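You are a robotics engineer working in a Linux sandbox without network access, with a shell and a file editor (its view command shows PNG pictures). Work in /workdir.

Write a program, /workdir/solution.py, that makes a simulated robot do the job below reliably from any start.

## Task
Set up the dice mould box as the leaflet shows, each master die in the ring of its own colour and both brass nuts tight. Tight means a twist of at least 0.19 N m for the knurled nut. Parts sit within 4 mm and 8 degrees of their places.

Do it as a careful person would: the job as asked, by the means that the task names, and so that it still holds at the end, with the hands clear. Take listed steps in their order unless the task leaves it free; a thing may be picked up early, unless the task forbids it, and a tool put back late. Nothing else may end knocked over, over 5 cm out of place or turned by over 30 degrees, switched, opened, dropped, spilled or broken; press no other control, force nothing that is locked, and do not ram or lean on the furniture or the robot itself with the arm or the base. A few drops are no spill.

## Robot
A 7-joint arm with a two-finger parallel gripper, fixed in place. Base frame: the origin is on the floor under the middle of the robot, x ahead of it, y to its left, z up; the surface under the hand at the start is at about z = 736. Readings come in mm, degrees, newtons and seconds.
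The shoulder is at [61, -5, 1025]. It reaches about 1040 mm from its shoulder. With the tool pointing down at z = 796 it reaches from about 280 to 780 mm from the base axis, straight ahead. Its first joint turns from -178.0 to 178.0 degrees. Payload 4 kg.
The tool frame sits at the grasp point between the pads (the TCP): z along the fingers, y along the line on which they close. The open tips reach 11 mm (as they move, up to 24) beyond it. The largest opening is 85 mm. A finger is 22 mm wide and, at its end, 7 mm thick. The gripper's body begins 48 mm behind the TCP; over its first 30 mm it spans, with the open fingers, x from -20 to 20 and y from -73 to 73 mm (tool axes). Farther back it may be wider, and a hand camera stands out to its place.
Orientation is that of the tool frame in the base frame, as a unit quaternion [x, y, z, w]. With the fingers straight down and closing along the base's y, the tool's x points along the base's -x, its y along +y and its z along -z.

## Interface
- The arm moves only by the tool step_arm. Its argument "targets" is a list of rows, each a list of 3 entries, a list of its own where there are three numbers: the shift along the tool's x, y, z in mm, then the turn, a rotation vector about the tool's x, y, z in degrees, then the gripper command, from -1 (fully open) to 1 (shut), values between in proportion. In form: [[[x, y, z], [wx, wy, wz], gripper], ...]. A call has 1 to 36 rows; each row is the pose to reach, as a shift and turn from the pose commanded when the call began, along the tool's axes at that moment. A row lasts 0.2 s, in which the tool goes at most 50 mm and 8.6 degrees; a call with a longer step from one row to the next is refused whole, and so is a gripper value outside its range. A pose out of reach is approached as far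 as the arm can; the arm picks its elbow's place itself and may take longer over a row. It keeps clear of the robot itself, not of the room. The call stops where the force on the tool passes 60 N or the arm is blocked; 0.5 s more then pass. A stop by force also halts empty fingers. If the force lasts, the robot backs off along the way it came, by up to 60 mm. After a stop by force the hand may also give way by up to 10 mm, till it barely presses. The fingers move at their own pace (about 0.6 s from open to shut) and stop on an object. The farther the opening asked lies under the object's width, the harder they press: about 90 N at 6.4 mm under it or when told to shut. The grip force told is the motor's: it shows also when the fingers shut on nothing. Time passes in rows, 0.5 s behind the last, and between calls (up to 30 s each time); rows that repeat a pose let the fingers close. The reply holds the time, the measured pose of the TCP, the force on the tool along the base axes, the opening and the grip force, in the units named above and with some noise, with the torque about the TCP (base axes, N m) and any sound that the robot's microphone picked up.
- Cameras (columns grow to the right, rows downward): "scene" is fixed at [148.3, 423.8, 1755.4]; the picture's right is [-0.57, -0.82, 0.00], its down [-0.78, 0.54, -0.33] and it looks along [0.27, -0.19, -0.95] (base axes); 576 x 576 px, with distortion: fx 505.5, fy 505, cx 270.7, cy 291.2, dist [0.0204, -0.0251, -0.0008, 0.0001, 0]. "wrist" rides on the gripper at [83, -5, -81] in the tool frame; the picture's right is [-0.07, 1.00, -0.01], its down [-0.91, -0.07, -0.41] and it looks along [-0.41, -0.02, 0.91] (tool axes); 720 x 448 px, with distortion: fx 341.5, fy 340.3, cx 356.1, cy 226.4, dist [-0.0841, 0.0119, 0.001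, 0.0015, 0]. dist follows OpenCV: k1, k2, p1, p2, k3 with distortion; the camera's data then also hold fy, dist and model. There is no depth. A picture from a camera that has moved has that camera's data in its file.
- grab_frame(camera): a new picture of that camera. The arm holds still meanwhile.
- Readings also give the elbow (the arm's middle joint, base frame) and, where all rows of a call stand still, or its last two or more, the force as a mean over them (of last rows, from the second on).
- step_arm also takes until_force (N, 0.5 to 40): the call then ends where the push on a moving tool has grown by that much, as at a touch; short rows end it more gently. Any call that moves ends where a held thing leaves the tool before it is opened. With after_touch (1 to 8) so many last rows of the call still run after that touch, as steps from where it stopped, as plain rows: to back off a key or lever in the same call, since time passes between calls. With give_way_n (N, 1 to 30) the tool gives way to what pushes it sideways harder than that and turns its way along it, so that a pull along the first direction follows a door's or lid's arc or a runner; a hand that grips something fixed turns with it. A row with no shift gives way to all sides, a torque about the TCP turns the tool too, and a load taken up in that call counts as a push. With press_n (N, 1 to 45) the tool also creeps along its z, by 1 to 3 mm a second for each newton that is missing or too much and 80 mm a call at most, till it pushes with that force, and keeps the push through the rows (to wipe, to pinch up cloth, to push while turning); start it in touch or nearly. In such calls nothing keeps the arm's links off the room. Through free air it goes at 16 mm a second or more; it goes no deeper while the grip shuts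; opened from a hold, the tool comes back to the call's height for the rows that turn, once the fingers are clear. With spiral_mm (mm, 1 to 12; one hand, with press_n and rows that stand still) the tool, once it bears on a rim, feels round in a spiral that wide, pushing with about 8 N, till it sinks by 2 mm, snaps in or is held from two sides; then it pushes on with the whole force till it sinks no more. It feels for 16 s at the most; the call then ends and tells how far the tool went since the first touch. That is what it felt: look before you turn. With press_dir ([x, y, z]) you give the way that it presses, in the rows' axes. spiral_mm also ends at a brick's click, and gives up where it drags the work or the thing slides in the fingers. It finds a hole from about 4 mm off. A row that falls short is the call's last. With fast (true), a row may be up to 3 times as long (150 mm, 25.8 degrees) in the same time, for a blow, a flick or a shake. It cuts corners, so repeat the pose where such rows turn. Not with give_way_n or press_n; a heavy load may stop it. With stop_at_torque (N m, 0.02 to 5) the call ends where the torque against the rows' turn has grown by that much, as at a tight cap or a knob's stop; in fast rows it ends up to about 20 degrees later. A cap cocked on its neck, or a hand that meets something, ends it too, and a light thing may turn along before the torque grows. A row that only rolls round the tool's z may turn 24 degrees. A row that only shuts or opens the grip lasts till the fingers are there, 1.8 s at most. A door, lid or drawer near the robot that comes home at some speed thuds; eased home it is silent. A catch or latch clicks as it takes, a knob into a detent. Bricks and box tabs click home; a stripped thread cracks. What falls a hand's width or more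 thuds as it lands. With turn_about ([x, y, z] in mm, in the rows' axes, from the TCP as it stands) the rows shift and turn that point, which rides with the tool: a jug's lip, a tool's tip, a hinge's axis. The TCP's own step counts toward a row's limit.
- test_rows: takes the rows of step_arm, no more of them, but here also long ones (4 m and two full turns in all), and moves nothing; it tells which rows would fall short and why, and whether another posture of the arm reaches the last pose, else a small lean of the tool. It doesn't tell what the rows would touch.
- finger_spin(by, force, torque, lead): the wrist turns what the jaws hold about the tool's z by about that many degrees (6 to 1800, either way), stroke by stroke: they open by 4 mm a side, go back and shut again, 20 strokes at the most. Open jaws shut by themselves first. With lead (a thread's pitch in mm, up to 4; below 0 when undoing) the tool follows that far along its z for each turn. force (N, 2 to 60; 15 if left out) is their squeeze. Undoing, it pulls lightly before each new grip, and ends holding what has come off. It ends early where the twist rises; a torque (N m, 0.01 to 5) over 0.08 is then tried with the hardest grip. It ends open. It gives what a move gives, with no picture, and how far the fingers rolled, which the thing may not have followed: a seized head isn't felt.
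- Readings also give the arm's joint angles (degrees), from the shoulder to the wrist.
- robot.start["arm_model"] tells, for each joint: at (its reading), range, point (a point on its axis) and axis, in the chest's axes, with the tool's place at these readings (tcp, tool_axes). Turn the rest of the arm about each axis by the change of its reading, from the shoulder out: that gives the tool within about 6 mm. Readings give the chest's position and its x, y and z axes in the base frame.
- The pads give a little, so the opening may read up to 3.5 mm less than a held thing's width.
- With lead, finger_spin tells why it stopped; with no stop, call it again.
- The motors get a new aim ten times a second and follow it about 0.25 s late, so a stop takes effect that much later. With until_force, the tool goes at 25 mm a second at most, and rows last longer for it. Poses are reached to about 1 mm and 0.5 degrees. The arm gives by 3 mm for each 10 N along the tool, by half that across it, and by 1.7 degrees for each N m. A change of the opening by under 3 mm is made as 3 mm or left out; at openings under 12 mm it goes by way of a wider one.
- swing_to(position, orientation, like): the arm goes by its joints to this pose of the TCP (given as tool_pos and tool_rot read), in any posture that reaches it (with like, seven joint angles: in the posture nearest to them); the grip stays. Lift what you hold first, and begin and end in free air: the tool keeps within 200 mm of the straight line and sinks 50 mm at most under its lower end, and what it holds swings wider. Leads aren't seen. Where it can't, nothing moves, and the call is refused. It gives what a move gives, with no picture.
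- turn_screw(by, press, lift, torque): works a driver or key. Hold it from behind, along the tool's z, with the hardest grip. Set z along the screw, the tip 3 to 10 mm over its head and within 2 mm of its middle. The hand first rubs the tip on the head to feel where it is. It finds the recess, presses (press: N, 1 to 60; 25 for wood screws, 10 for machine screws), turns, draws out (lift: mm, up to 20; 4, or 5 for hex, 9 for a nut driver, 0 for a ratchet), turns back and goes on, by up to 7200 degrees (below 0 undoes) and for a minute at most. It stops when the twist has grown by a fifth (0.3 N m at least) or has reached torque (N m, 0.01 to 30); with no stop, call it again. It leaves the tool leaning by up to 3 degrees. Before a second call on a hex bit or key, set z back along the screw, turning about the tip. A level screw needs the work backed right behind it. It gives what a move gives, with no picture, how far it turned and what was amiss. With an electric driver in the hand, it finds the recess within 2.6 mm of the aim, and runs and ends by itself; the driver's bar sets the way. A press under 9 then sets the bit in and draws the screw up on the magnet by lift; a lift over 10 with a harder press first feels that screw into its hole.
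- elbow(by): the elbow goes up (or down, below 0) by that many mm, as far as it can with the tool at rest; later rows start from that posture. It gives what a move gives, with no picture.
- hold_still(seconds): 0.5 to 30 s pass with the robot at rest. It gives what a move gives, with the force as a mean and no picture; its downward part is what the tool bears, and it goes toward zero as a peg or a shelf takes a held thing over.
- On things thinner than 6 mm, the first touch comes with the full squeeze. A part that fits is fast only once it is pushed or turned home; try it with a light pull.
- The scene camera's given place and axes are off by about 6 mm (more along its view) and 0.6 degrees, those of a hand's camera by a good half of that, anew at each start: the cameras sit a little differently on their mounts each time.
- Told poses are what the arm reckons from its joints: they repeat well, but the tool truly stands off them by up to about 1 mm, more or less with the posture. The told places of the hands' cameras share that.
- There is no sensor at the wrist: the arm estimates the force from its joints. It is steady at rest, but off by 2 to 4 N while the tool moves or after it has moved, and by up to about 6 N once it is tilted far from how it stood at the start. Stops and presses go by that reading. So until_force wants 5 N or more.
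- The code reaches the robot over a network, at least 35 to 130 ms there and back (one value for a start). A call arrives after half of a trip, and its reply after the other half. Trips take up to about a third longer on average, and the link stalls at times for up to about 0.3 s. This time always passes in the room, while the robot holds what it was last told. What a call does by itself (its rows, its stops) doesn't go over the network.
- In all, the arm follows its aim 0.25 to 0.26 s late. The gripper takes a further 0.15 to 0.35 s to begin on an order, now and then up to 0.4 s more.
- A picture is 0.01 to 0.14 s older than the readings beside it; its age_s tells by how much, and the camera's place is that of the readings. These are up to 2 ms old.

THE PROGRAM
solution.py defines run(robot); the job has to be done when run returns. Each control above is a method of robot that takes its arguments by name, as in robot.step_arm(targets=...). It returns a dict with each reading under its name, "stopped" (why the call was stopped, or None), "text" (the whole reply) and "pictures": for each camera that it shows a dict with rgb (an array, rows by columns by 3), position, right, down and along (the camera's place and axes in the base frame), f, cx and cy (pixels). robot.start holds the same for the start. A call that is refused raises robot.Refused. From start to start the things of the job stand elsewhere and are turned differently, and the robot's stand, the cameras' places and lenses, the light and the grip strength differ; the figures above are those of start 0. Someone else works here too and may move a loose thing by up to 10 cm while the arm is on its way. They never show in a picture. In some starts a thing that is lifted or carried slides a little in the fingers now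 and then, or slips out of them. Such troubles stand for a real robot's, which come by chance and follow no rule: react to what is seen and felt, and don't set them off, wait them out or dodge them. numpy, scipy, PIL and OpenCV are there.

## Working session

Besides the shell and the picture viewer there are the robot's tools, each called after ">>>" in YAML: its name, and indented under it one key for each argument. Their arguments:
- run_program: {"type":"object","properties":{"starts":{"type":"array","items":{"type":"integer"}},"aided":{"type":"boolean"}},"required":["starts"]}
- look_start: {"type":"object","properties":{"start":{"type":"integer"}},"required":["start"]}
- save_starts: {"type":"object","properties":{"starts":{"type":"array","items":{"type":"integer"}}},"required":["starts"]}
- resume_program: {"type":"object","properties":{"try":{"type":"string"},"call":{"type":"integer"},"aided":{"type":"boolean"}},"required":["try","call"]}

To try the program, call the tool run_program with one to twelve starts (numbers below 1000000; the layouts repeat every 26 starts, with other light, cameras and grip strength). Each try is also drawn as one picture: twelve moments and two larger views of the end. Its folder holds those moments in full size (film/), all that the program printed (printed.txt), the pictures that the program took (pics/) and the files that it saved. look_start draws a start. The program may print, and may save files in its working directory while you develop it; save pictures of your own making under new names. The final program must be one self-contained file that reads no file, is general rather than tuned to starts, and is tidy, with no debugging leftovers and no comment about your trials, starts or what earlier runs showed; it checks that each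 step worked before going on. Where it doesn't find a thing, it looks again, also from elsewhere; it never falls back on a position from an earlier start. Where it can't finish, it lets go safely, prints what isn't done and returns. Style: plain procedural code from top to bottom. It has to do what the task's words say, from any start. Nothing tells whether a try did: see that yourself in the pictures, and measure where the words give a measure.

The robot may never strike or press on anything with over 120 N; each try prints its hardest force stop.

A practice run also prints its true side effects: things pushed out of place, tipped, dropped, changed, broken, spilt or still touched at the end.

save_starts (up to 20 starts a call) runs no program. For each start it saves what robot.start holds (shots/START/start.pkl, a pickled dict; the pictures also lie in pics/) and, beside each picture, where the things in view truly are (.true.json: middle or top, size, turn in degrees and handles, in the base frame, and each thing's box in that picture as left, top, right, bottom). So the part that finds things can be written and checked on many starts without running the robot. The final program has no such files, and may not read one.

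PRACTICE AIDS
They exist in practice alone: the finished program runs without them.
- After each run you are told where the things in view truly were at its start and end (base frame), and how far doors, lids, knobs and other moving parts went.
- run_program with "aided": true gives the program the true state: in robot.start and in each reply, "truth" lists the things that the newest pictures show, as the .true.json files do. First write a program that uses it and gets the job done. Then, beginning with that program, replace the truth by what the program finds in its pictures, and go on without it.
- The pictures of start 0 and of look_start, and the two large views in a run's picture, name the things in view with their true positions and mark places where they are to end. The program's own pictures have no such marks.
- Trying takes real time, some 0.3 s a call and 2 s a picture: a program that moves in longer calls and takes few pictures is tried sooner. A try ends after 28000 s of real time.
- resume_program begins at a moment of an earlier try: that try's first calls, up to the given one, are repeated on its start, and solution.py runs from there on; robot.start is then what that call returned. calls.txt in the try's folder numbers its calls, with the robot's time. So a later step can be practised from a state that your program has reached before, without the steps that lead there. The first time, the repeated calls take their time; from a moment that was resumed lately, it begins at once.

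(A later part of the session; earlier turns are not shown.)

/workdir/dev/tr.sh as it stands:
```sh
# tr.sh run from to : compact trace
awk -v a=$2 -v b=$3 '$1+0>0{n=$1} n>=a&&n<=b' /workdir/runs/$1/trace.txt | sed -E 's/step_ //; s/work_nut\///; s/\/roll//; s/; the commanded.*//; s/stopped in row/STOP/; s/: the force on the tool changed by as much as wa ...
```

View /workdir/runs/028_start205/film.png

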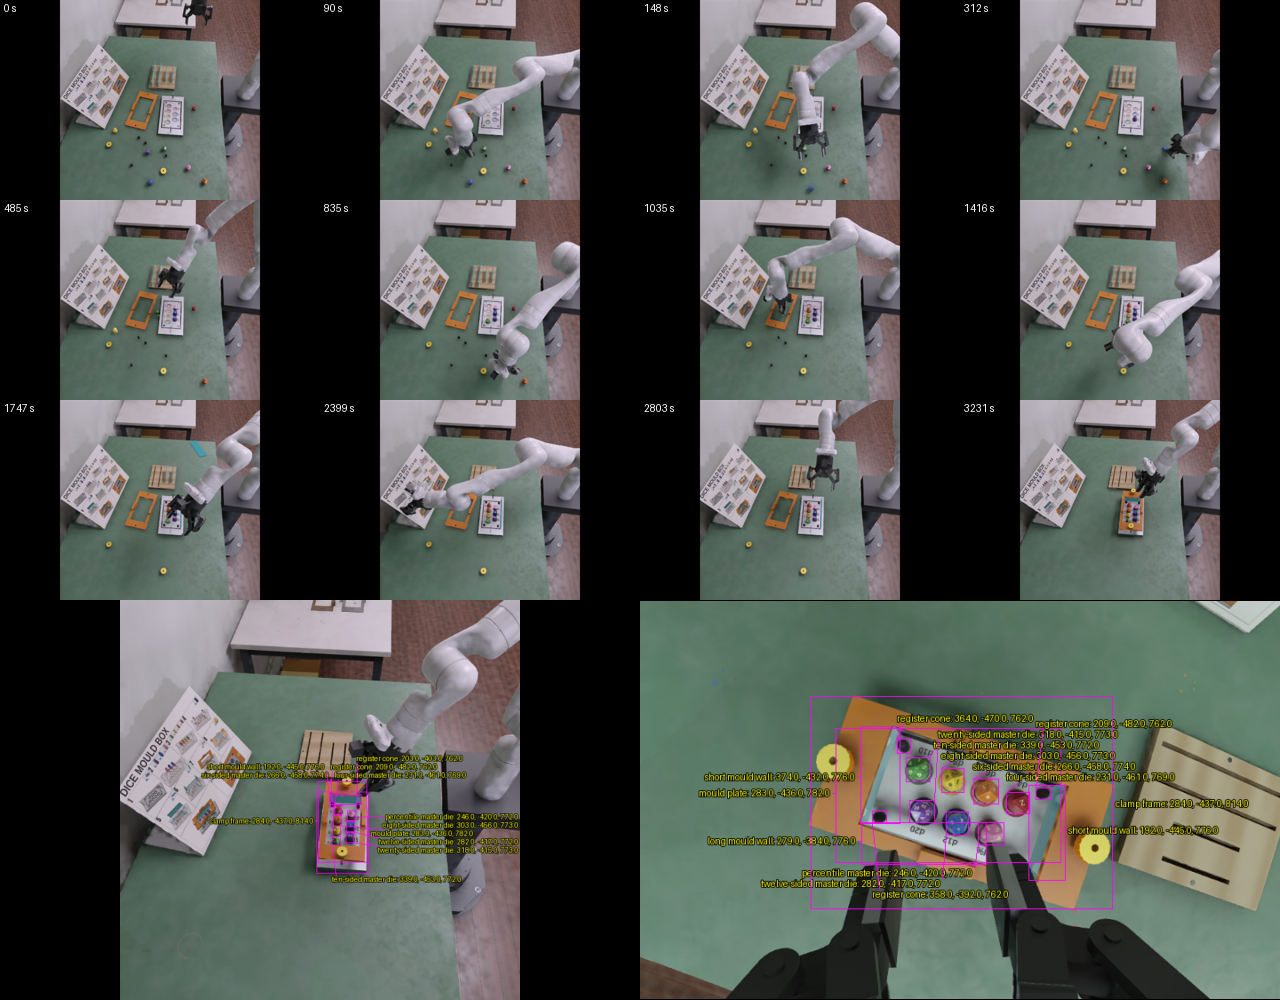

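```bash
cd /workdir; f() { sh dev/tr.sh $1 $2 $3 200 | grep -E "$4" | cut -c1-170; echo; }; f 028_start205 868 879 "."; f 028_start204 1330 1490 "^#|stopped|heard|reach_nut|work_nut/lift|look_at" | sed -E 's/(\.[0-9])[0-9]{3,}/\1/g'
```

```text
868 rearrange/take  p -351.8 -320.2 795.1 h -151.2 -19.8 -0.1 F 0.6 1.1 -1.2 T -0.22 0.1 0.0 w 68.4 0.1
869 rearrange/take {'uf': 9} p -340.1 -314.2 761.1 h -151.2 -19.8 -0.1 F -0.1 1.3 -0.6 T -0.17 0.03 -0.08 w 68.4 0.1
870 rearrange/take/set_jaws  p -340.4 -314.2 761.6 h -151.2 -19.9 0.0 F -0.4 1.2 -0.6 T -0.21 0.02 -0.05 w 56.5 19.9
871 rearrange/take/lift  p -340.7 -313.9 781.5 h -151.3 -19.8 -0.1 F 0.5 0.4 -3.3 T -0.04 -0.03 -0.18 w 56.5 19.6
872 rearrange/set_down  p -341.0 -313.9 995.4 h -151.3 -19.9 0.0 F 0.6 -0.7 -2.4 T 0.1 0.09 -0.14 w 56.5 19.5
873 swing rearrange/set_down  p -368.5 -280.5 994.7 h 146.1 70.0 -0.0 F 2.3 -0.6 -0.5 T 0.13 0.18 -0.02 w 56.5 20.0
874 rearrange/set_down {'uf': 20} p -369.3 -280.6 849.9 h 146.0 70.0 0.1 F 2.5 0.3 -1.7 T 0.07 0.35 0.18 w 56.5 19.9
875 rearrange/set_down/lower {'uf': 5} p -369.2 -280.9 831.5 h 146.1 70.1 -0.1 F 2.1 -0.3 0.1 T 0.06 0.21 0.14 w 56.5 20.0 STOP 12
876 rearrange/set_down/release/set_jaws  p -369.1 -281.0 831.5 h 146.1 70.1 -0.1 F 2.5 -0.3 -0.4 T 0.09 0.19 0.16 w 65.5 0.3
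877 rearrange/set_down/release  p -325.5 -309.7 850.3 h 146.2 70.0 -0.1 F 1.4 1.0 -0.1 T 0.0 0.19 0.1 w 65.2 0.1
878 choose/pick_out/examine/set_jaws  p -325.5 -309.7 850.4 h 146.1 70.1 -0.1 F 1.3 0.9 -0.3 T 0.01 0.18 0.09 w 85.3 0.0
879 choose/pick_out/examine  p -325.6 -309.6 1002.8 h 146.1 69.8 0.0 F 2.7 0.0 -2.2 T 0.17 0.27 -0.04 w 85.3 0.0

# twists [0.17, 0.23, 0.22, 0.21, 0.22, 0.12, 0.08, -0.02]
# twists [-0.08, -0.01, 0.02, 0.0]
# twists [0.04, 0.05, 0.17, 0.18, 0.05, 0.09]
# twists OK [0.17, 0.1, 0.25, 0.31, 0.22, 0.27, 0.23, 0.15, 0.34, 0.23]
# NOTE turned 1946.8 60.0
##  tightening the first nut 2981.4
1393 reach_nut/look_at  p 237.6 -561.5 923.4 h 16.0 -1.1 2.0 F -0.2 0.7 -2.2 T -0.03 -0.02 -0.15 w 33.2 0.0
1394 swing reach_nut/look_at  p 134.9 -303.9 1007.8 h -71.7 25.4 0.2 F 0.1 1.1 -1.8 T -0.31 -0.1 -0.2 w 33.2 0.0
1395 PIC 233 reach_nut/look_at
# plate [-1.47 -0.76  0.    0.21] 0.03
1396 swing reach_nut/find_plate_again/look_at  p 161.1 -418.0 1173.0 h -72.2 25.3 0.2 F 0.4 0.3 -2.7 T -0.02 -0.03 -0.29 w 33.2 0.0
1397 PIC 234 reach_nut/find_plate_again/look_at
# plate [-0.22  0.63  0.15 -0.51] 0.6
1398 reach_nut/set_jaws  p 160.6 -417.7 1173.9 h -72.3 25.4 0.2 F 0.5 0.0 -2.1 T 0.06 -0.06 -0.27 w 36.4 0.2
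1399 swing reach_nut  p 46.3 -468.7 925.0 h 52.3 -0.1 0.1 F 0.6 0.5 -1.1 T 0.08 0.1 -0.09 w 36.4 0.0
1400 reach_nut  p 47.2 -468.5 875.0 h 52.3 0.0 0.0 F -0.2 1.4 -0.8 T -0.23 -0.15 -0.07 w 36.4 0.1
1401 reach_nut {'uf': 9} p 46.8 -468.5 850.2 h 52.3 0.0 0.0 F 0.6 1.1 0.5 T -0.13 -0.06 -0.09 w 36.4 0.1
# twists [0.04, 0.0, -0.01, -0.17]
# twists [0.09, 0.05, 0.06, -0.02]
# twists [0.04, 0.08, 0.2, 0.04]
# twists [0.17, 0.26, 0.18, 0.24, 0.19, 0.12, 0.04]
# twists OK [0.86]
# NOTE turned 1792.8 59.5
##  tightening the second nut 3058.4
1452 reach_nut/look_at  p 47.1 -486.3 924.0 h -90.5 2.2 0.6 F 1.0 2.6 -1.8 T -0.24 0.04 -0.09 w 34.4 0.1
1453 swing reach_nut/look_at  p 211.6 -538.2 1008.0 h -71.6 25.3 -0.0 F 0.3 0.6 -2.3 T -0.3 0.05 -0.18 w 34.4 0.1
1454 PIC 236 reach_nut/look_at
# plate [ 1.76 -6.41 -0.01 -1.28] 0.15
1455 swing reach_nut/find_plate_again/look_at  p 103.7 -482.5 1174.2 h -81.0 25.3 -0.1 F 0.2 0.0 -2.0 T -0.12 -0.04 -0.36 w 34.4 0.1
1456 PIC 237 reach_nut/find_plate_again/look_at
# plate [-0.41 -0.62  0.09  0.18] 0.63
1457 reach_nut/set_jaws  p 104.0 -482.6 1173.8 h -80.8 25.2 -0.1 F 0.2 0.0 -2.0 T -0.12 -0.04 -0.35 w 34.4 0.1
1458 swing reach_nut  p 241.4 -571.4 925.8 h 71.6 0.2 -0.3 F -0.1 0.0 -1.8 T 0.1 -0.14 -0.15 w 34.4 0.1
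1459 reach_nut  p 241.5 -571.5 874.9 h 71.4 0.1 -0.1 F -0.4 0.8 -0.5 T 0.05 -0.15 -0.09 w 34.4 0.0
1460 reach_nut {'uf': 9} p 240.7 -571.9 848.9 h 71.4 0.2 -0.1 F -0.6 0.7 -1.1 T 0.01 -0.16 0.0 w 34.4 0.0
# twists OK [0.08, -0.02, 0.15, 0.37, 0.49, 0.56]
# NOTE turned 2202.0 61.1
##  clearing the hand 3093.8
1475 look_at  p 245.3 -575.4 924.9 h 176.3 0.1 -0.9 F -0.7 0.3 -1.7 T -0.02 -0.16 -0.11 w 33.2 0.1
1476 swing look_at  p 111.1 -495.1 1042.8 h -80.8 25.3 -0.0 F -0.7 1.0 -2.6 T -0.31 -0.25 -0.06 w 33.2 0.1
1477 PIC 239 look_at
```

```bash
cd /workdir; wc src/*.py; cat src/a_head.py src/b_motion.py src/c_camera.py
```

```text
   69   615  3797 src/a_head.py
  276  1472 11706 src/b_motion.py
  330  1967 14911 src/c_camera.py
  419  2972 23611 src/d_find.py
  187  1435 10633 src/e_plan.py
  280  1569 12573 src/f_handle.py
  111   496  4235 src/g_nuts.py
   48   318  2602 src/z_run.py
 1720 10844 84068 total
"""Sets up the dice mould box: dice, register cones, walls, clamp frame, nuts.

Lengths are in mm and angles in degrees. The kit's measures are nominal; its
scale, all places and the hand camera's mounting error are measured on the spot.
A pose is [x, y, z, roll, pitch, yaw, scale].
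"""
from contextlib import suppress
from functools import lru_cache
from itertools import product

import cv2
import numpy as np
from scipy.ndimage import gaussian_filter1d
from scipy.optimize import least_squares, linear_sum_assignment
from scipy.spatial import cKDTree
from scipy.spatial.transform import Rotation

UP = np.array([0.0, 0.0, 1.0])
LEVEL = np.eye(3)
arm = {}   # the last reading, the commanded pose and opening, what is held, the arm's measures
kit = {}   # what is known of the things on the table

# Half lengths and half widths, places on the plate, and heights.
PLATE = np.array([128.0, 68.0])
GROOVE = np.array([90.35, 52.4])
FRAME = np.array([126.0, 61.0])
WINDOW = np.array([84.0, 46.0])
RACK = np.array([102.3, 85.0])
WALLS = {"long wall": np.array([92.5, 2.5, 28.0]), "short wall": np.array([49.5, 2.5, 28.0])}
SOCKETS = np.array([[36, 19], [0, 19], [-36, 19], [54, -20], [18, -20], [-18, -20], [-54, -20]], float)
CONE_HOLES = np.array([[77, 39], [-77, 39], [77, -39], [-77, -39]], float)
STUDS = np.array([[114, 0], [-114, 0]], float)
SLOTS = (("long wall", -63.0), ("long wall", -21.0), ("short wall", 21.0), ("short wall", 63.0))
PLATE_THICKNESS, RACK_THICKNESS, FRAME_THICKNESS = 18.0, 16.0, 8.0
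STUD_HEIGHT, WALL_HEIGHT, FRAME_HEIGHT, SLOT_DEPTH = 66.0, 56.0, 54.0, 12.0

# The round parts: hue range and least saturation; radius and height along the body that is gripped and along the rest.
DICE = ("purple", "blue", "pink", "green", "yellow", "orange", "red")
HUES = {"purple": (248, 298, 0.3), "blue": (205, 246, 0.42), "pink": (300, 345, 0.22), "green": (72, 150, 0.3),
        "yellow": (34, 70, 0.4), "orange": (12, 35, 0.45), "red": (346, 371, 0.28), "nut": (34, 70, 0.4)}
PROFILES = {"die": (((9.5, 0), (11, 1.5), (11, 14)), ((3, 15), (9.5, 26), (9.5, 34), (3, 41))),
            "cone": (((5.4, 0), (6, 0.6), (6, 16), (3, 22)),),
            "nut": (((13.8, 8), (13.8, 19)), ((8, 0), (8, 8)))}
HEIGHTS = {"purple": 43.0, "blue": 41.7, "pink": 40.5, "green": 40.5, "yellow": 42.5, "orange": 44.0, "red": 34.5,
           "cone": 22.0, "nut": 19.0}
COUNTS = {"die": 1, "cone": 4, "nut": 2, "long wall": 2, "short wall": 2, "frame": 1}
LOOKALIKES = ("yellow", "nut")

# For each shape: its width in the jaws, the lines along which the pads can bear on it, how far above its underside
# they stay while it is fitted, and how deep it goes into its seat.
WIDTHS = {"die": 22.0, "cone": 12.0, "nut": 26.5, "long wall": 5.0, "short wall": 5.0, "frame": 12.0}
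HANDLES = {"die": [((0, 0, 0), (0, 0, 14))], "cone": [((0, 0, 0), (0, 0, 16))], "nut": [((0, 0, 8), (0, 0, 18.5))],
           "long wall": [((x, 0, 8), (x, 0, 28)) for x in (0, 35, -35, 70, -70)],
           "short wall": [((x, 0, 8), (x, 0, 28)) for x in (19, -19, 36, -36)],
           "frame": [((0, y, 0), (0, y, 12)) for y in (-54, 54)]}
PAD_HEIGHTS = {"die": 5.0, "cone": 5.0, "nut": 8.5, "long wall": 36.0, "short wall": 38.0, "frame": 9.5}
SEAT_DEPTHS = {"die": 6.0, "cone": 6.0, "nut": 6.0, "long wall": 10.0, "short wall": 10.0, "frame": 20.0}

ROUGH_TABLE = 740.0    # the table's height till it is measured
SHORTFALL = 2.8        # a part that is this near to the bottom of its seat is surely in it
CLEAR_HEIGHT = 145.0   # the tool travels this far above the table
DRAG = 32.0            # how far a part is drawn along at a time
STROKE = 288.0         # one turn of the wrist
ATTEMPTS = 24          # at each step
TIGHT = 0.19           # N m


class Setback(Exception):
    """A step did not work out."""


# ---------------------------------------------------------------- poses and shapes

def wrap(angle, period=360):
    return (angle + period / 2) % period - period / 2


def turn(rotvec):
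    return cv2.Rodrigues(np.radians(np.asarray(rotvec, float)))[0]


def along(heading):
    return turn([0, 0, heading])[:, 0]


def azimuth(vector):
    return np.degrees(np.arctan2(vector[1], vector[0]))


def axes_of(pose):
    return turn([0, 0, pose[5]]) @ turn([pose[3], pose[4], 0])


def pose_from(origin, axes):
    _, _, z, w = Rotation.from_matrix(axes).as_quat()
    yaw = wrap(2 * azimuth([w, z]))
    return np.r_[origin, Rotation.from_matrix(turn([0, 0, -yaw]) @ axes).as_rotvec(degrees=True)[:2], yaw, kit["scale"]]


def upright(pose):
    return axes_of(pose)[2, 2] > 0.95


def placed(pose, points):
    return np.asarray(points, float) * pose[6] @ axes_of(pose).T + pose[:3]


def on_plate(place):
    """The pose of a place, [x, y, z, yaw], on the plate."""
    return np.r_[placed(kit["plate"], place[:3]), 0, 0, kit["plate"][5] + place[3], kit["scale"]]


def pose_of(part):
    return on_plate(part["place"]) if "place" in part else part["pose"]


def shape_of(kind):
    return "die" if kind in DICE else kind


def is_round(kind):
    return shape_of(kind) in PROFILES


def lookalikes(kind):
    return LOOKALIKES if kind in LOOKALIKES else (kind,)


def block(low, high, step=(5, 5, 14)):
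    """Points that fill a box."""
    ticks = [np.linspace(a, b, int(np.ceil((b - a) / gap)) + 1) for a, b, gap in zip(low, high, step)]
    return np.stack(np.meshgrid(*ticks), -1).reshape(-1, 3)


def box_corners(low, high):
    return np.array([[x, y, z] for x in (low[0], high[0]) for y in (low[1], high[1]) for z in (low[2], high[2])], float)


def circle_edges(centre, radius, height=0.0, count=24):
    """Points along a circle and its outward normals, as rows of six."""
    angles = np.arange(count) * 2 * np.pi / count
    normals = np.c_[np.cos(angles), np.sin(angles), np.zeros(count)]
    return np.c_[normals * radius + [centre[0], centre[1], height], normals]


def rectangle_edges(half, step=4.0):
    xs, ys = (np.linspace(3 - size, size - 3, max(int(2 * size / step), 5)) for size in half)
    return np.array([[sign * half[0], y, 0, sign, 0, 0] for sign in (1, -1) for y in ys] +
                    [[x, sign * half[1], 0, 0, sign, 0] for sign in (1, -1) for x in xs], float)


def turned_body(profile):
    return np.vstack([circle_edges((0, 0), radius, height, 48)[:, :3] for radius, height in profile])


@lru_cache(maxsize=None)
def pieces(kind):
    """A part as convex clouds of points. Its origin is the middle of a wall, of the frame's top face or of a round part's foot."""
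    if kind in WALLS:
        return [block(-WALLS[kind], WALLS[kind], (5, 5, 7))]
    if kind == "frame":
        half = [block((WINDOW[0], -FRAME[1], -FRAME_THICKNESS), (*FRAME, 0)),
                block((-WINDOW[0], WINDOW[1], -FRAME_THICKNESS), (WINDOW[0], FRAME[1], 0)), block((-25, 48, 0), (25, 60, 12))]
        return half + [piece * [-1, -1, 1] for piece in half]
    return [turned_body(profile) for profile in PROFILES[shape_of(kind)]]


def body(kind, pose):
    return placed(pose, np.vstack(pieces(kind)))


# ---------------------------------------------------------------- the arm

def hand(heading, tilt=0.0):
    """Tool axes with the camera on the side of heading and the fingers swung that way by tilt."""
    return turn([0, 0, heading]) @ turn([0, -tilt, 0]) @ np.diag([1.0, -1.0, -1.0])


def heading_of(axes):
    return azimuth(axes[:, 1]) + 90


def bearing(point):
    return azimuth(point[:3] - arm["shoulder"])


def tool_pose():
    reading = arm["reading"]
    return np.array(reading["tool_pos"], float), Rotation.from_quat(reading["tool_rot"]).as_matrix()


def tip_reach(opening):
    """How far the finger tips stand beyond the TCP."""
    return np.sqrt(57.0 ** 2 - (opening / 2 - 6) ** 2) - 33


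def hand_boxes(opening):
    """Boxes round the fingers (the first six), the gripper's body and the camera, in tool axes."""
    tip, half = tip_reach(opening), opening / 2
    boxes = []
    for width, inner, outer, front, back in ((11, 0, 7.5, 0, 38), (8, 0, 14, 9, 46), (20, -4, 33, 46, 75)):
        boxes.append(([-width, half + inner, tip - back], [width, half + outer, tip - front]))
        boxes.append(([-width, -half - outer, tip - back], [width, -half - inner, tip - front]))
    boxes += [([-20, -73, -78], [20, 73, -48]), ([-48, -65, -260], [48, 65, -70]), ([40, -35, -150], [112, 35, -65])]
    return np.array(boxes, float)


def learn_arm(start):
    model = start["arm_model"]
    points = np.array(model["point"]) + start["chest position"]
    chain = np.array([points[1], points[3], points[5], np.add(model["tcp"], start["chest position"])])
    arm.update(reading=start, opening=85.0, held=None, mount_error=np.zeros(6), mount_doubt=6.0, balance=np.ones(3),
               limits=np.array(model["range"]), shoulder=np.r_[points[0, :2], points[1, 2]],
               links=np.linalg.norm(np.diff(chain, axis=0), axis=1))
    arm["aim"] = position, axes = tool_pose()
    picture = start["pictures"]["wrist"]
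    arm["focal"] = picture["f"]
    arm["camera"] = axes.T @ (picture["position"] - position)
    arm["camera_axes"] = axes.T @ np.array([picture["right"], picture["down"], picture["along"]]).T


def posture(position, axes, spare=8):
    """Elbow-up joint angles for a tool pose, or None if it is out of easy reach."""
    upper, fore, palm = arm["links"]
    wrist = position - palm * axes[:, 2]
    offset = wrist - arm["shoulder"]
    span = np.linalg.norm(offset)
    if not abs(upper - fore) + spare < span < upper + fore - spare:
        return None
    elbow = np.arccos((span ** 2 - upper ** 2 - fore ** 2) / (2 * upper * fore))
    lean = np.arccos(offset[2] / span) - np.arctan2(fore * np.sin(elbow), upper + fore * np.cos(elbow))
    forearm = turn([0, 0, bearing(wrist)]) @ turn([0, np.degrees(lean + elbow), 0])
    rest = forearm.T @ axes @ turn([0, 0, 180])
    joints = np.r_[bearing(wrist), np.degrees([lean, 0, elbow, -np.arctan2(rest[1, 2], rest[0, 2]),
                                               np.arccos(rest[2, 2]), -np.arctan2(rest[2, 1], -rest[2, 0])])]
    inside = (joints > arm["limits"][:, 0] + spare / 2) & (joints < arm["limits"][:, 1] - spare / 2)
    return joints if inside.all() and joints[5] > spare + 4 and abs(joints[6]) < 168 - spare else None


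def take_reading(reading, aim):
    """Note the reply to a move; True if the move reached its aim."""
    arm["reading"] = reading
    arrived = not reading["stopped"] and "out of reach" not in reading["text"]
    arm["aim"] = aim if arrived else tool_pose()
    if arm["held"] and reading["gripper_width"] < arm["held"]["width"] - 3 and \
            (reading["grip_force"] < 5 or reading["gripper_width"] < 2):
        kit["doubtful"].append(held_pose()[:3])
        arm["held"] = None
        raise Setback("it slipped out of the fingers")
    return arrived


def held_pose():
    position, axes = tool_pose()
    return pose_from(position + axes @ arm["held"]["origin"], axes @ arm["held"]["axes"])


def step(robot, moves, **options):
    """One step_arm call with these shifts and turns along the tool's axes; True if it ran to its end."""
    position, axes = arm["aim"]
    grip = float(np.clip(1 - arm["opening"] / 42.5, -1, 1))
    rows = [[shift.tolist(), twist.tolist(), grip] for shift, twist in np.array(moves, float)]
    return take_reading(robot.step_arm(targets=rows, **options), (position + axes @ rows[-1][0], axes @ turn(rows[-1][1])))


def glide(robot, position, axes=None, pace=30.0, **options):
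    """Straight move, by pace mm a row; True if it ran to its end."""
    while True:
        origin, old_axes = arm["aim"]
        shift = old_axes.T @ (position - origin)
        twist = np.zeros(3) if axes is None else Rotation.from_matrix(old_axes.T @ axes).as_rotvec(degrees=True)
        count = int(max(np.linalg.norm(shift) / pace, np.linalg.norm(twist) / 8)) + 1
        arrived = step(robot, [(shift * row / count, twist * row / count) for row in range(1, min(count, 36) + 1)], **options)
        if count <= 36 or not arrived:
            return arrived


def lower(robot, height, force, pace):
    """Go straight down to this height or till the tool meets something; returns the height that it got to."""
    position, axes = arm["aim"]
    glide(robot, np.r_[position[:2], height], pace=pace, until_force=force)
    arm["aim"] = np.r_[position[:2], arm["aim"][0][2]], axes
    return tool_pose()[0][2]


def lift(robot, by, pace=20.0):
    glide(robot, arm["aim"][0] + UP * by, pace=pace)


def roll(robot, angle, sink=0.0, pace=23.0, **options):
    """Turn about the tool's own axis (clockwise from above) and sink along it; True if it ran to its end."""
    parts = np.linspace(0, 1, int(abs(angle) / pace) + 2)[1:]
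    return step(robot, [(UP * sink * part, UP * angle * part) for part in parts], **options)


def set_jaws(robot, opening):
    arm["opening"] = max(opening, 0.0)
    roll(robot, 0)
    return arm["reading"]["gripper_width"]


def swing(robot, position, axes, splits=2):
    """Move by the joints into the elbow-up posture; a swing that is refused is made in two halves, or at last in a straight line."""
    joints = posture(position, axes, 2)
    if joints is not None:
        with suppress(robot.Refused):
            return take_reading(robot.swing_to(position=position.tolist(), like=joints.tolist(),
                                               orientation=Rotation.from_matrix(axes).as_quat().tolist()), (position, axes))
    say('# NOTE refused swing', joints)
    if joints is None or not splits:
        return glide(robot, position, axes)
    middle = (arm["aim"][0] + position) / 2
    side, tilt = np.mean([(wrap(heading_of(way) - bearing(place)), azimuth([-way[2, 2], way[2, 0]]))
                          for place, way in (arm["aim"], (position, axes))], axis=0)
    halfway = hand(bearing(middle) + side, tilt)
    return swing(robot, middle, halfway, splits - 1) and swing(robot, position, axes, splits - 1)


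def raised(position, axes, level):
    """The place above position at that level, drawn in as far as the reach demands."""
    above = np.r_[position[:2], max(position[2], level)]
    inward = -along(bearing(position))
    return next((above + inward * shift for shift in range(0, 200, 5) if posture(above + inward * shift, axes, 4) is not None), above)


def clear_level():
    """The height at which the empty hand passes over everything, also over a wall that has been stood on end."""
    return max(kit["table"] + CLEAR_HEIGHT, kit["tallest"] + 50)


def travel(robot, position, axes):
    """Go up clear of everything on the table, across, and down to the pose. A hand that changes its tilt sags on the way."""
    start, old_axes = arm["aim"]
< truncated lines 344-354 >
...([kit["off_mat"], position])
        raise Setback("the arm did not get there")


# ---------------------------------------------------------------- the hand camera

def snapshot(robot):
    picture = robot.grab_frame(camera="wrist")["pictures"]["wrist"]
    view = dict(picture, rgb=(picture["rgb"] * arm["balance"]).astype(np.float32),
                open=np.ones(picture["rgb"].shape[:2], np.float32))
    position, axes = tool_pose()
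    return masked(view, [box_corners(low - arm["mount_doubt"], high + arm["mount_doubt"]) @ axes.T + position
                         for low, high in hand_boxes(arm["reading"]["gripper_width"])[:6]])


def masked(view, clouds):
    """The view without what these convex bodies hide."""
    hidden = np.zeros(view["open"].shape, np.uint8)
    for cloud in clouds:
        cv2.fillConvexPoly(hidden, cv2.convexHull(project(view, cloud).round().astype(np.int32)), 1)
    return dict(view, open=view["open"] * (1 - hidden))


def camera_pose(view):
    axes = np.array([view["right"], view["down"], view["along"]]).T
    return view["position"] + axes @ arm["mount_error"][:3], axes @ turn(arm["mount_error"][3:])


def project(view, points):
    origin, axes = camera_pose(view)
    local = (points - origin) @ axes
    x, y = (np.clip(local[..., i] / np.maximum(local[..., 2], 1), -2, 2) for i in (0, 1))
    k1, k2, p1, p2, k3 = view["dist"]
    r2 = np.minimum(x * x + y * y, 2.5)
    gain = 1 + r2 * (k1 + r2 * (k2 + r2 * k3))
    return np.stack([view["f"] * (x * gain + 2 * p1 * x * y + p2 * (r2 + 2 * x * x)) + view["cx"],
                     view["fy"] * (y * gain + p1 * (r2 + 2 * y * y) + 2 * p2 * x * y) + view["cy"]], -1)


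def unproject(view, pixels, height):
    """The points at this height that the pixels show."""
    lens = np.array([[view["f"], 0, view["cx"]], [0, view["fy"], view["cy"]], [0, 0, 1]])
    flat = cv2.undistortPoints(np.array(pixels, float).reshape(-1, 1, 2), lens, np.array(view["dist"], float))[:, 0]
    origin, axes = camera_pose(view)
    rays = np.c_[flat, np.ones(len(flat))] @ axes.T
    return origin + rays * (height - origin[2]) / np.minimum(rays[:, 2:], -0.05)


def sample(image, pixels):
    pixels = pixels.astype(np.float32)
    return cv2.remap(image, pixels[..., 0], pixels[..., 1], cv2.INTER_LINEAR)


def viewpoint(target, distance, heading, pitch):
    """The tool pose from which the camera looks at target, pitch degrees off the vertical."""
    sight = arm["camera_axes"][:, 2]
    axes = hand(heading, pitch + np.degrees(np.arctan2(-sight[0], sight[2])))
    return target - axes @ (arm["camera"] + sight * distance), axes


# ---------------------------------------------------------------- colours

def ramp(value, low, high):
    return np.clip((value - low) / (high - low), 0, 1).astype(np.float32)


def hsv(view):
    if "hsv" not in view:
        view["hsv"] = cv2.split(cv2.cvtColor(cv2.GaussianBlur(view["rgb"], (0, 0), 0.8), cv2.COLOR_RGB2HSV))
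    return view["hsv"]


def hue_within(view, low, high, blur=3):
    return ramp(-abs(wrap(hsv(view)[0] - (low + high) / 2)), (low - high) / 2 - blur, (low - high) / 2 + blur)


def greyness(view):
    return view["rgb"].min(axis=2)


def coolness(view):
    return view["rgb"][..., 1:].mean(axis=2) - view["rgb"][..., 0]


def warmth(view):
    return np.maximum(-coolness(view), -10)


def plate_colour(view):
    _, saturation, value = hsv(view)
    return ramp(-saturation, -0.16, -0.08) * ramp(value / kit["mat_value"], 0.8, 1.1)


def mat_colour(view):
    _, saturation, value = hsv(view)
    return hue_within(view, kit["mat_hue"] - 40, kit["mat_hue"] + 30) * ramp(saturation, 0.04, 0.08) * \
        ramp(value / kit["mat_value"], 0.15, 0.25)


def tinge(rgb):
    return (rgb[..., 1] - rgb[..., 0]) / (rgb[..., 1] + rgb[..., 0] + 8)


def cone_colour(view):
    """What is dark and grey, with any gleam on it that lacks the tinge of the mat around."""
    _, saturation, value = hsv(view)
    around = cv2.medianBlur(np.clip(view["rgb"], 0, 255).astype(np.uint8), 61) + np.float32(1)
    light = value / around.max(axis=2)
    grey = ramp(-saturation * light, -0.17, -0.1)
    dark = ramp(-light, -0.7, -0.5) * grey
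    gleam = ramp(-tinge(cv2.GaussianBlur(view["rgb"], (0, 0), 0.8)) / np.maximum(tinge(around), 0.01), -0.6, -0.35) * \
        ramp(tinge(around), 0.04, 0.08) * ramp(-light, -1.45, -1.25) * grey
    return np.maximum(dark, gleam * cv2.dilate(dark, np.ones((13, 13), np.uint8)))


def part_colour(view, kind):
    _, saturation, value = hsv(view)
    if kind == "cone":
        return cone_colour(view)
    if kind == "green":
        _, green, blue = cv2.split(cv2.GaussianBlur(view["rgb"], (0, 0), 0.8))
        return hue_within(view, 72, 150) * ramp((green - blue) / (green + 5) - kit["mat_tint"], 0.12, 0.26)
    low, high, pale = HUES[kind]
    if kind in LOOKALIKES:
        pale = pale - 0.22 * ramp(value / kit["mat_value"], 1.3, 1.6) * hue_within(view, 43, 60)
    return hue_within(view, low, high) * ramp(saturation, pale - 0.08, pale + 0.08)


def ring_colour(view):
    return ramp(hsv(view)[1], 0.12, 0.4)


def frame_colour(view):
    return hue_within(view, 8, 40) * ramp(hsv(view)[1], 0.55, 0.68)


def wall_colour(view):
    red, _, blue = cv2.split(cv2.GaussianBlur(view["rgb"], (0, 0), 0.8))
    mat_red, _, mat_blue = kit["mat_rgb"]
    return hue_within(view, 140, 200) * ramp((blue - red) / (blue + red + 10) - (mat_blue - mat_red) / (mat_blue + mat_red + 10), 0.03, 0.13)


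def flat_colour(view, kind):
    return frame_colour(view) if kind == "frame" else wall_colour(view)


def rack_colour(view):
    _, saturation, value = hsv(view)
    return hue_within(view, 5, 65) * ramp(saturation, 0.1, 0.18) * ramp(-saturation, -0.68, -0.58) * \
        ramp(value / kit["mat_value"], 0.9, 1.2)


# ---------------------------------------------------------------- fitting shapes to pictures

def top_view(views, colour, centre, half, cell, slope=LEVEL):
    """How much of a colour lies in a plane round centre: 1 for all, -1 for none, 0 where unseen."""
    steps = np.arange(-half, half + cell / 2, cell)
    grid = np.stack(np.meshgrid(steps, steps), -1) @ slope.T[:2] + centre
    total, seen = 0, 0
    for view in views:
        pixels = project(view, grid)
        total = total + sample((2 * colour(view) - 1) * view["open"], pixels)
        seen = seen + sample(view["open"], pixels)
    return grid, total / np.maximum(seen, 1)


def search(views, colour, pattern, size, centre, radius, cell, yaws, scales, slope=LEVEL):
    """The pose within radius of centre at which a flat pattern agrees best, and that agreement."""
    rim = int(size / cell)
    grid, picture = top_view(views, colour, centre, radius + rim * cell, cell, slope)
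    x, y = np.meshgrid(np.arange(-rim, rim + 1) * cell, np.arange(-rim, rim + 1) * cell)
    best = (None, -1.0)
    for yaw in yaws:
        cos, sin, _ = along(yaw)
        for scale in scales:
            template = pattern((x * cos + y * sin) / scale, (y * cos - x * sin) / scale).astype(np.float32)
            _, score, _, (column, row) = cv2.minMaxLoc(cv2.matchTemplate(picture, template / abs(template).sum(), cv2.TM_CCORR))
            if score > best[1]:
                best = np.r_[pose_from(grid[row + rim, column + rim], slope @ turn(UP * yaw))[:6], scale], score
    return best


def within(x, y, half):
    return 1.0 * ((abs(x) < half[0]) & (abs(y) < half[1]))


def plate_pattern(x, y):
    groove = within(x, y, GROOVE + 3) - within(x, y, GROOVE - 3)
    return 2 * within(x, y, PLATE) - within(x, y, PLATE + 14) - 2 * groove - within(x, y, (70, 35))


def ring_pattern(x, y):
    off = abs(np.min([np.hypot(x - a, y - b) for a, b in SOCKETS], axis=0) - 13.4)
    return 1.0 * (off < 1.6) - 1.0 * ((off > 2.2) & (off < 3.8))


def frame_pattern(x, y):
    return 2 * (within(x, y, FRAME) - within(x, y, WINDOW)) - within(x, y, FRAME + 12) + within(x, y, WINDOW - 12)


def rack_pattern(x, y):
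    return 2 * within(x, y, RACK) - within(x, y, RACK + 16) - 0.7 * within(x, y, RACK - 16)


def wall_top_pattern(x, y):
    return sum(3 * within(x, y - slot, WALLS[kind]) - within(x, y - slot, WALLS[kind] + [9, 5, 0]) for kind, slot in SLOTS)


def face_pattern(half):
    rim = min(3 + half.min(), 12)
    return lambda x, y: within(x, y, half) * np.prod(1 + rim / half) - within(x, y, half + rim)


def hollow(edges):
    return edges * [1, 1, 1, -1, -1, -1]


def slab_outline(view, pose, edges, thickness):
    """A slab's outline runs along its underside wherever the camera sees its side."""
    eye = (camera_pose(view)[0] - pose[:3]) @ axes_of(pose) / pose[6]
    facing = ((eye - edges[:, :3]) * edges[:, 3:]).sum(axis=1) > 0
    return edges - np.outer(facing, [0, 0, thickness, 0, 0, 0])


def plate_edges(view, pose):
    return np.vstack([rectangle_edges(PLATE), hollow(rectangle_edges(GROOVE + 2.75)), rectangle_edges(GROOVE - 2.75)] +
                     [hollow(circle_edges(socket, 14.9)) for socket in SOCKETS])


def frame_edges(view, pose):
    edges = np.vstack([rectangle_edges(FRAME, 3), hollow(rectangle_edges(WINDOW, 3))] +
                      [hollow(circle_edges(stud, 3.6, count=12)) for stud in STUDS])
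    return slab_outline(view, pose, edges[abs(edges[:, 0]) > 38], FRAME_THICKNESS)


def wall_edges(kind, pose):
    """The outline of the face that a wall turns upward, as rows of point, normal and tangent."""
    rise = axes_of(pose)[2] * [1, 3, 1]
    face = np.roll(LEVEL, 2 - abs(rise).argmax(), axis=0) * np.sign(rise[abs(rise).argmax()])
    half = abs(face @ WALLS[kind])
    points, normals = np.hsplit(rectangle_edges(half[:2]), 2)
    return np.hstack([(points + UP * half[2]) @ face, normals @ face, np.cross(normals, UP) @ face])


def wall_top_edges(view, pose):
    return np.vstack([rectangle_edges(WALLS[kind][:2]) + [0, slot, 0, 0, 0, 0] for kind, slot in SLOTS])


def pad_edges():
    """The outline of the wide open pads in tool axes, as rows of point, normal and tangent."""
    return np.array([[-11, y, z, -1, 0, 0, 0, 0, 1] for y in (-42.9, 42.9) for z in np.linspace(-17, 7, 20)] +
                    [[x, y, 10.7, 0, 0, 1, 1, 0, 0] for y in (-42.9, 42.9) for x in np.linspace(-7, 7, 20)])


def hull_edges(view, pose, cloud, count=60):
    """The outline of a convex body, as rows of point, normal and tangent."""
    pixels = project(view, placed(pose, cloud)).astype(np.float32)
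    ring = cv2.convexHull(pixels, returnPoints=False)[:, 0]
    ring = np.r_[ring, ring[0]]
    way = np.r_[0, np.cumsum(np.linalg.norm(np.diff(pixels[ring], axis=0), axis=1) + 1e-6)]
    stops = np.interp((np.arange(count) + 0.5) / count * way[-1], way, np.arange(len(ring)))
    sides = np.diff(cloud[ring], axis=0)[stops.astype(int)]
    points = cloud[ring][stops.astype(int)] + sides * (stops % 1)[:, None]
    return np.c_[points, points - cloud.mean(axis=0), sides]


def round_edges(view, pose, kind):
    """The outline of a cone, a nut's head or top face, or what a die leaves in view of its foot."""
    if kind == "nut" and upright(pose):
        radius, height = PROFILES["nut"][0][1]
        return np.vstack([circle_edges((0, 0), radius, height, 48), hollow(circle_edges((0, 0), 3.1, height))])
    edges = hull_edges(view, pose, pieces(kind)[0])
    if kind not in DICE:
        return edges
    sights = edges[:, :3] - (camera_pose(view)[0] - pose[:3]) @ axes_of(pose) / pose[6]
    off_head = np.linalg.norm(np.cross(sights, edges[:, :3] - [0, 0, 30]), axis=1) / np.linalg.norm(sights, axis=1)
    return edges[off_head >= min(12.5, np.quantile(off_head, 0.7))]


def find_edges(view, image, pose, edges, reach):
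    """Where the image falls most steeply within reach pixels of each edge point."""
    pose = view.get("anchor", pose)
    tangents = np.cross(edges[:, 3:], UP) if edges.shape[1] == 6 else edges[:, 6:]
    pixels = project(view, placed(pose, edges[:, :3]))
    normals = (project(view, placed(pose, edges[:, :3] + 0.1 * tangents)) - pixels)[:, ::-1] * [1, -1]
    outward = project(view, placed(pose, edges[:, :3] + 0.1 * edges[:, 3:6])) - pixels
    normals *= (np.sign((normals * outward).sum(axis=1)) / (np.linalg.norm(normals, axis=1) + 1e-9))[:, None]
    steps = np.arange(-reach - 2, reach + 2.01, 0.25)
    probes = pixels[:, None] + normals[:, None] * steps[:, None]
    aside = normals[:, None, ::-1] * [1, -1]
    profile = sum(sample(image, probes + aside * shift) for shift in (-1, 0, 1)) / 3
    fall = -4 * gaussian_filter1d(profile, 3, axis=1, order=1)
    index = np.arange(len(edges))
    peak = 8 + fall[:, 8:-8].argmax(axis=1)
    before, top, after = (fall[index, peak + shift] for shift in (-1, 0, 1))
    good = (top > before) & (top >= after) & (top > 2.0) & (sample(view["open"], probes)[index, peak] > 0.99)
    good &= ((probes[:, [0, -1]] > 1) & (probes[:, [0, -1]] < np.array(image.shape[::-1]) - 2)).all(axis=(1, 2))
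    offset = steps[peak] + 0.125 * (after - before) / np.maximum(2 * top - before - after, 1e-6)
    visible = sample(view["open"], pixels[None])[0] > 0.99
    return edges[good, :6], (pixels + normals * offset[:, None])[good], normals[good], edges[visible, :6]


def fit(views, shade, edges_of, guess, spread, reaches=(5, 3, 2), calibrate=False):
    """Refine a pose (and, to calibrate, the camera's mount) on the edges of shade(view).

    spread tells how far each value of the guess may be off; 0 fixes it.
    Returns the pose and the share of the visible outline that was found, lengthwise and crosswise.
    """
    images = [shade(view) for view in views]
    start = np.r_[guess, arm["mount_error"]]
    spread = np.r_[spread, np.array([5, 5, 5, 0.6, 0.6, 0.6]) * calibrate]
    free = np.eye(len(start))[spread > 0] * spread
    change = np.zeros(len(free))
    for reach in reaches:
        pose = (start + change @ free)[:7]
        found = [find_edges(view, image, pose, edges_of(view, pose), reach) for view, image in zip(views, images)]

        def misses(trial):
            values = start + trial @ free
            arm["mount_error"] = values[7:]
            return np.concatenate([((project(view, placed(view.get("anchor", values), edges[:, :3])) - pixels) * normals).sum(axis=1)
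                                   for view, (edges, pixels, normals, _) in zip(views, found)])

        for _ in range(6):
            miss = misses(change)
            slopes = np.array([misses(change + 0.01 * step) - miss for step in np.eye(len(free))]) / 0.01
            weighted = slopes / (1 + (miss / (0.25 * reach)) ** 2)
            change = change - np.linalg.solve(weighted @ slopes.T + np.eye(len(free)), weighted @ miss + change)
        fitting = abs(misses(change)) < 1
    hits, visible = (np.bincount(abs(edges[:, 3]) > abs(edges[:, 4]), minlength=2) for edges in
                     (np.vstack([item[0] for item in found])[fitting], np.vstack([item[3] for item in found])))
    return (start + change @ free)[:7], min(hits.sum() / max(visible.sum(), 10), *((hits + 4) / (visible + 4)))
```

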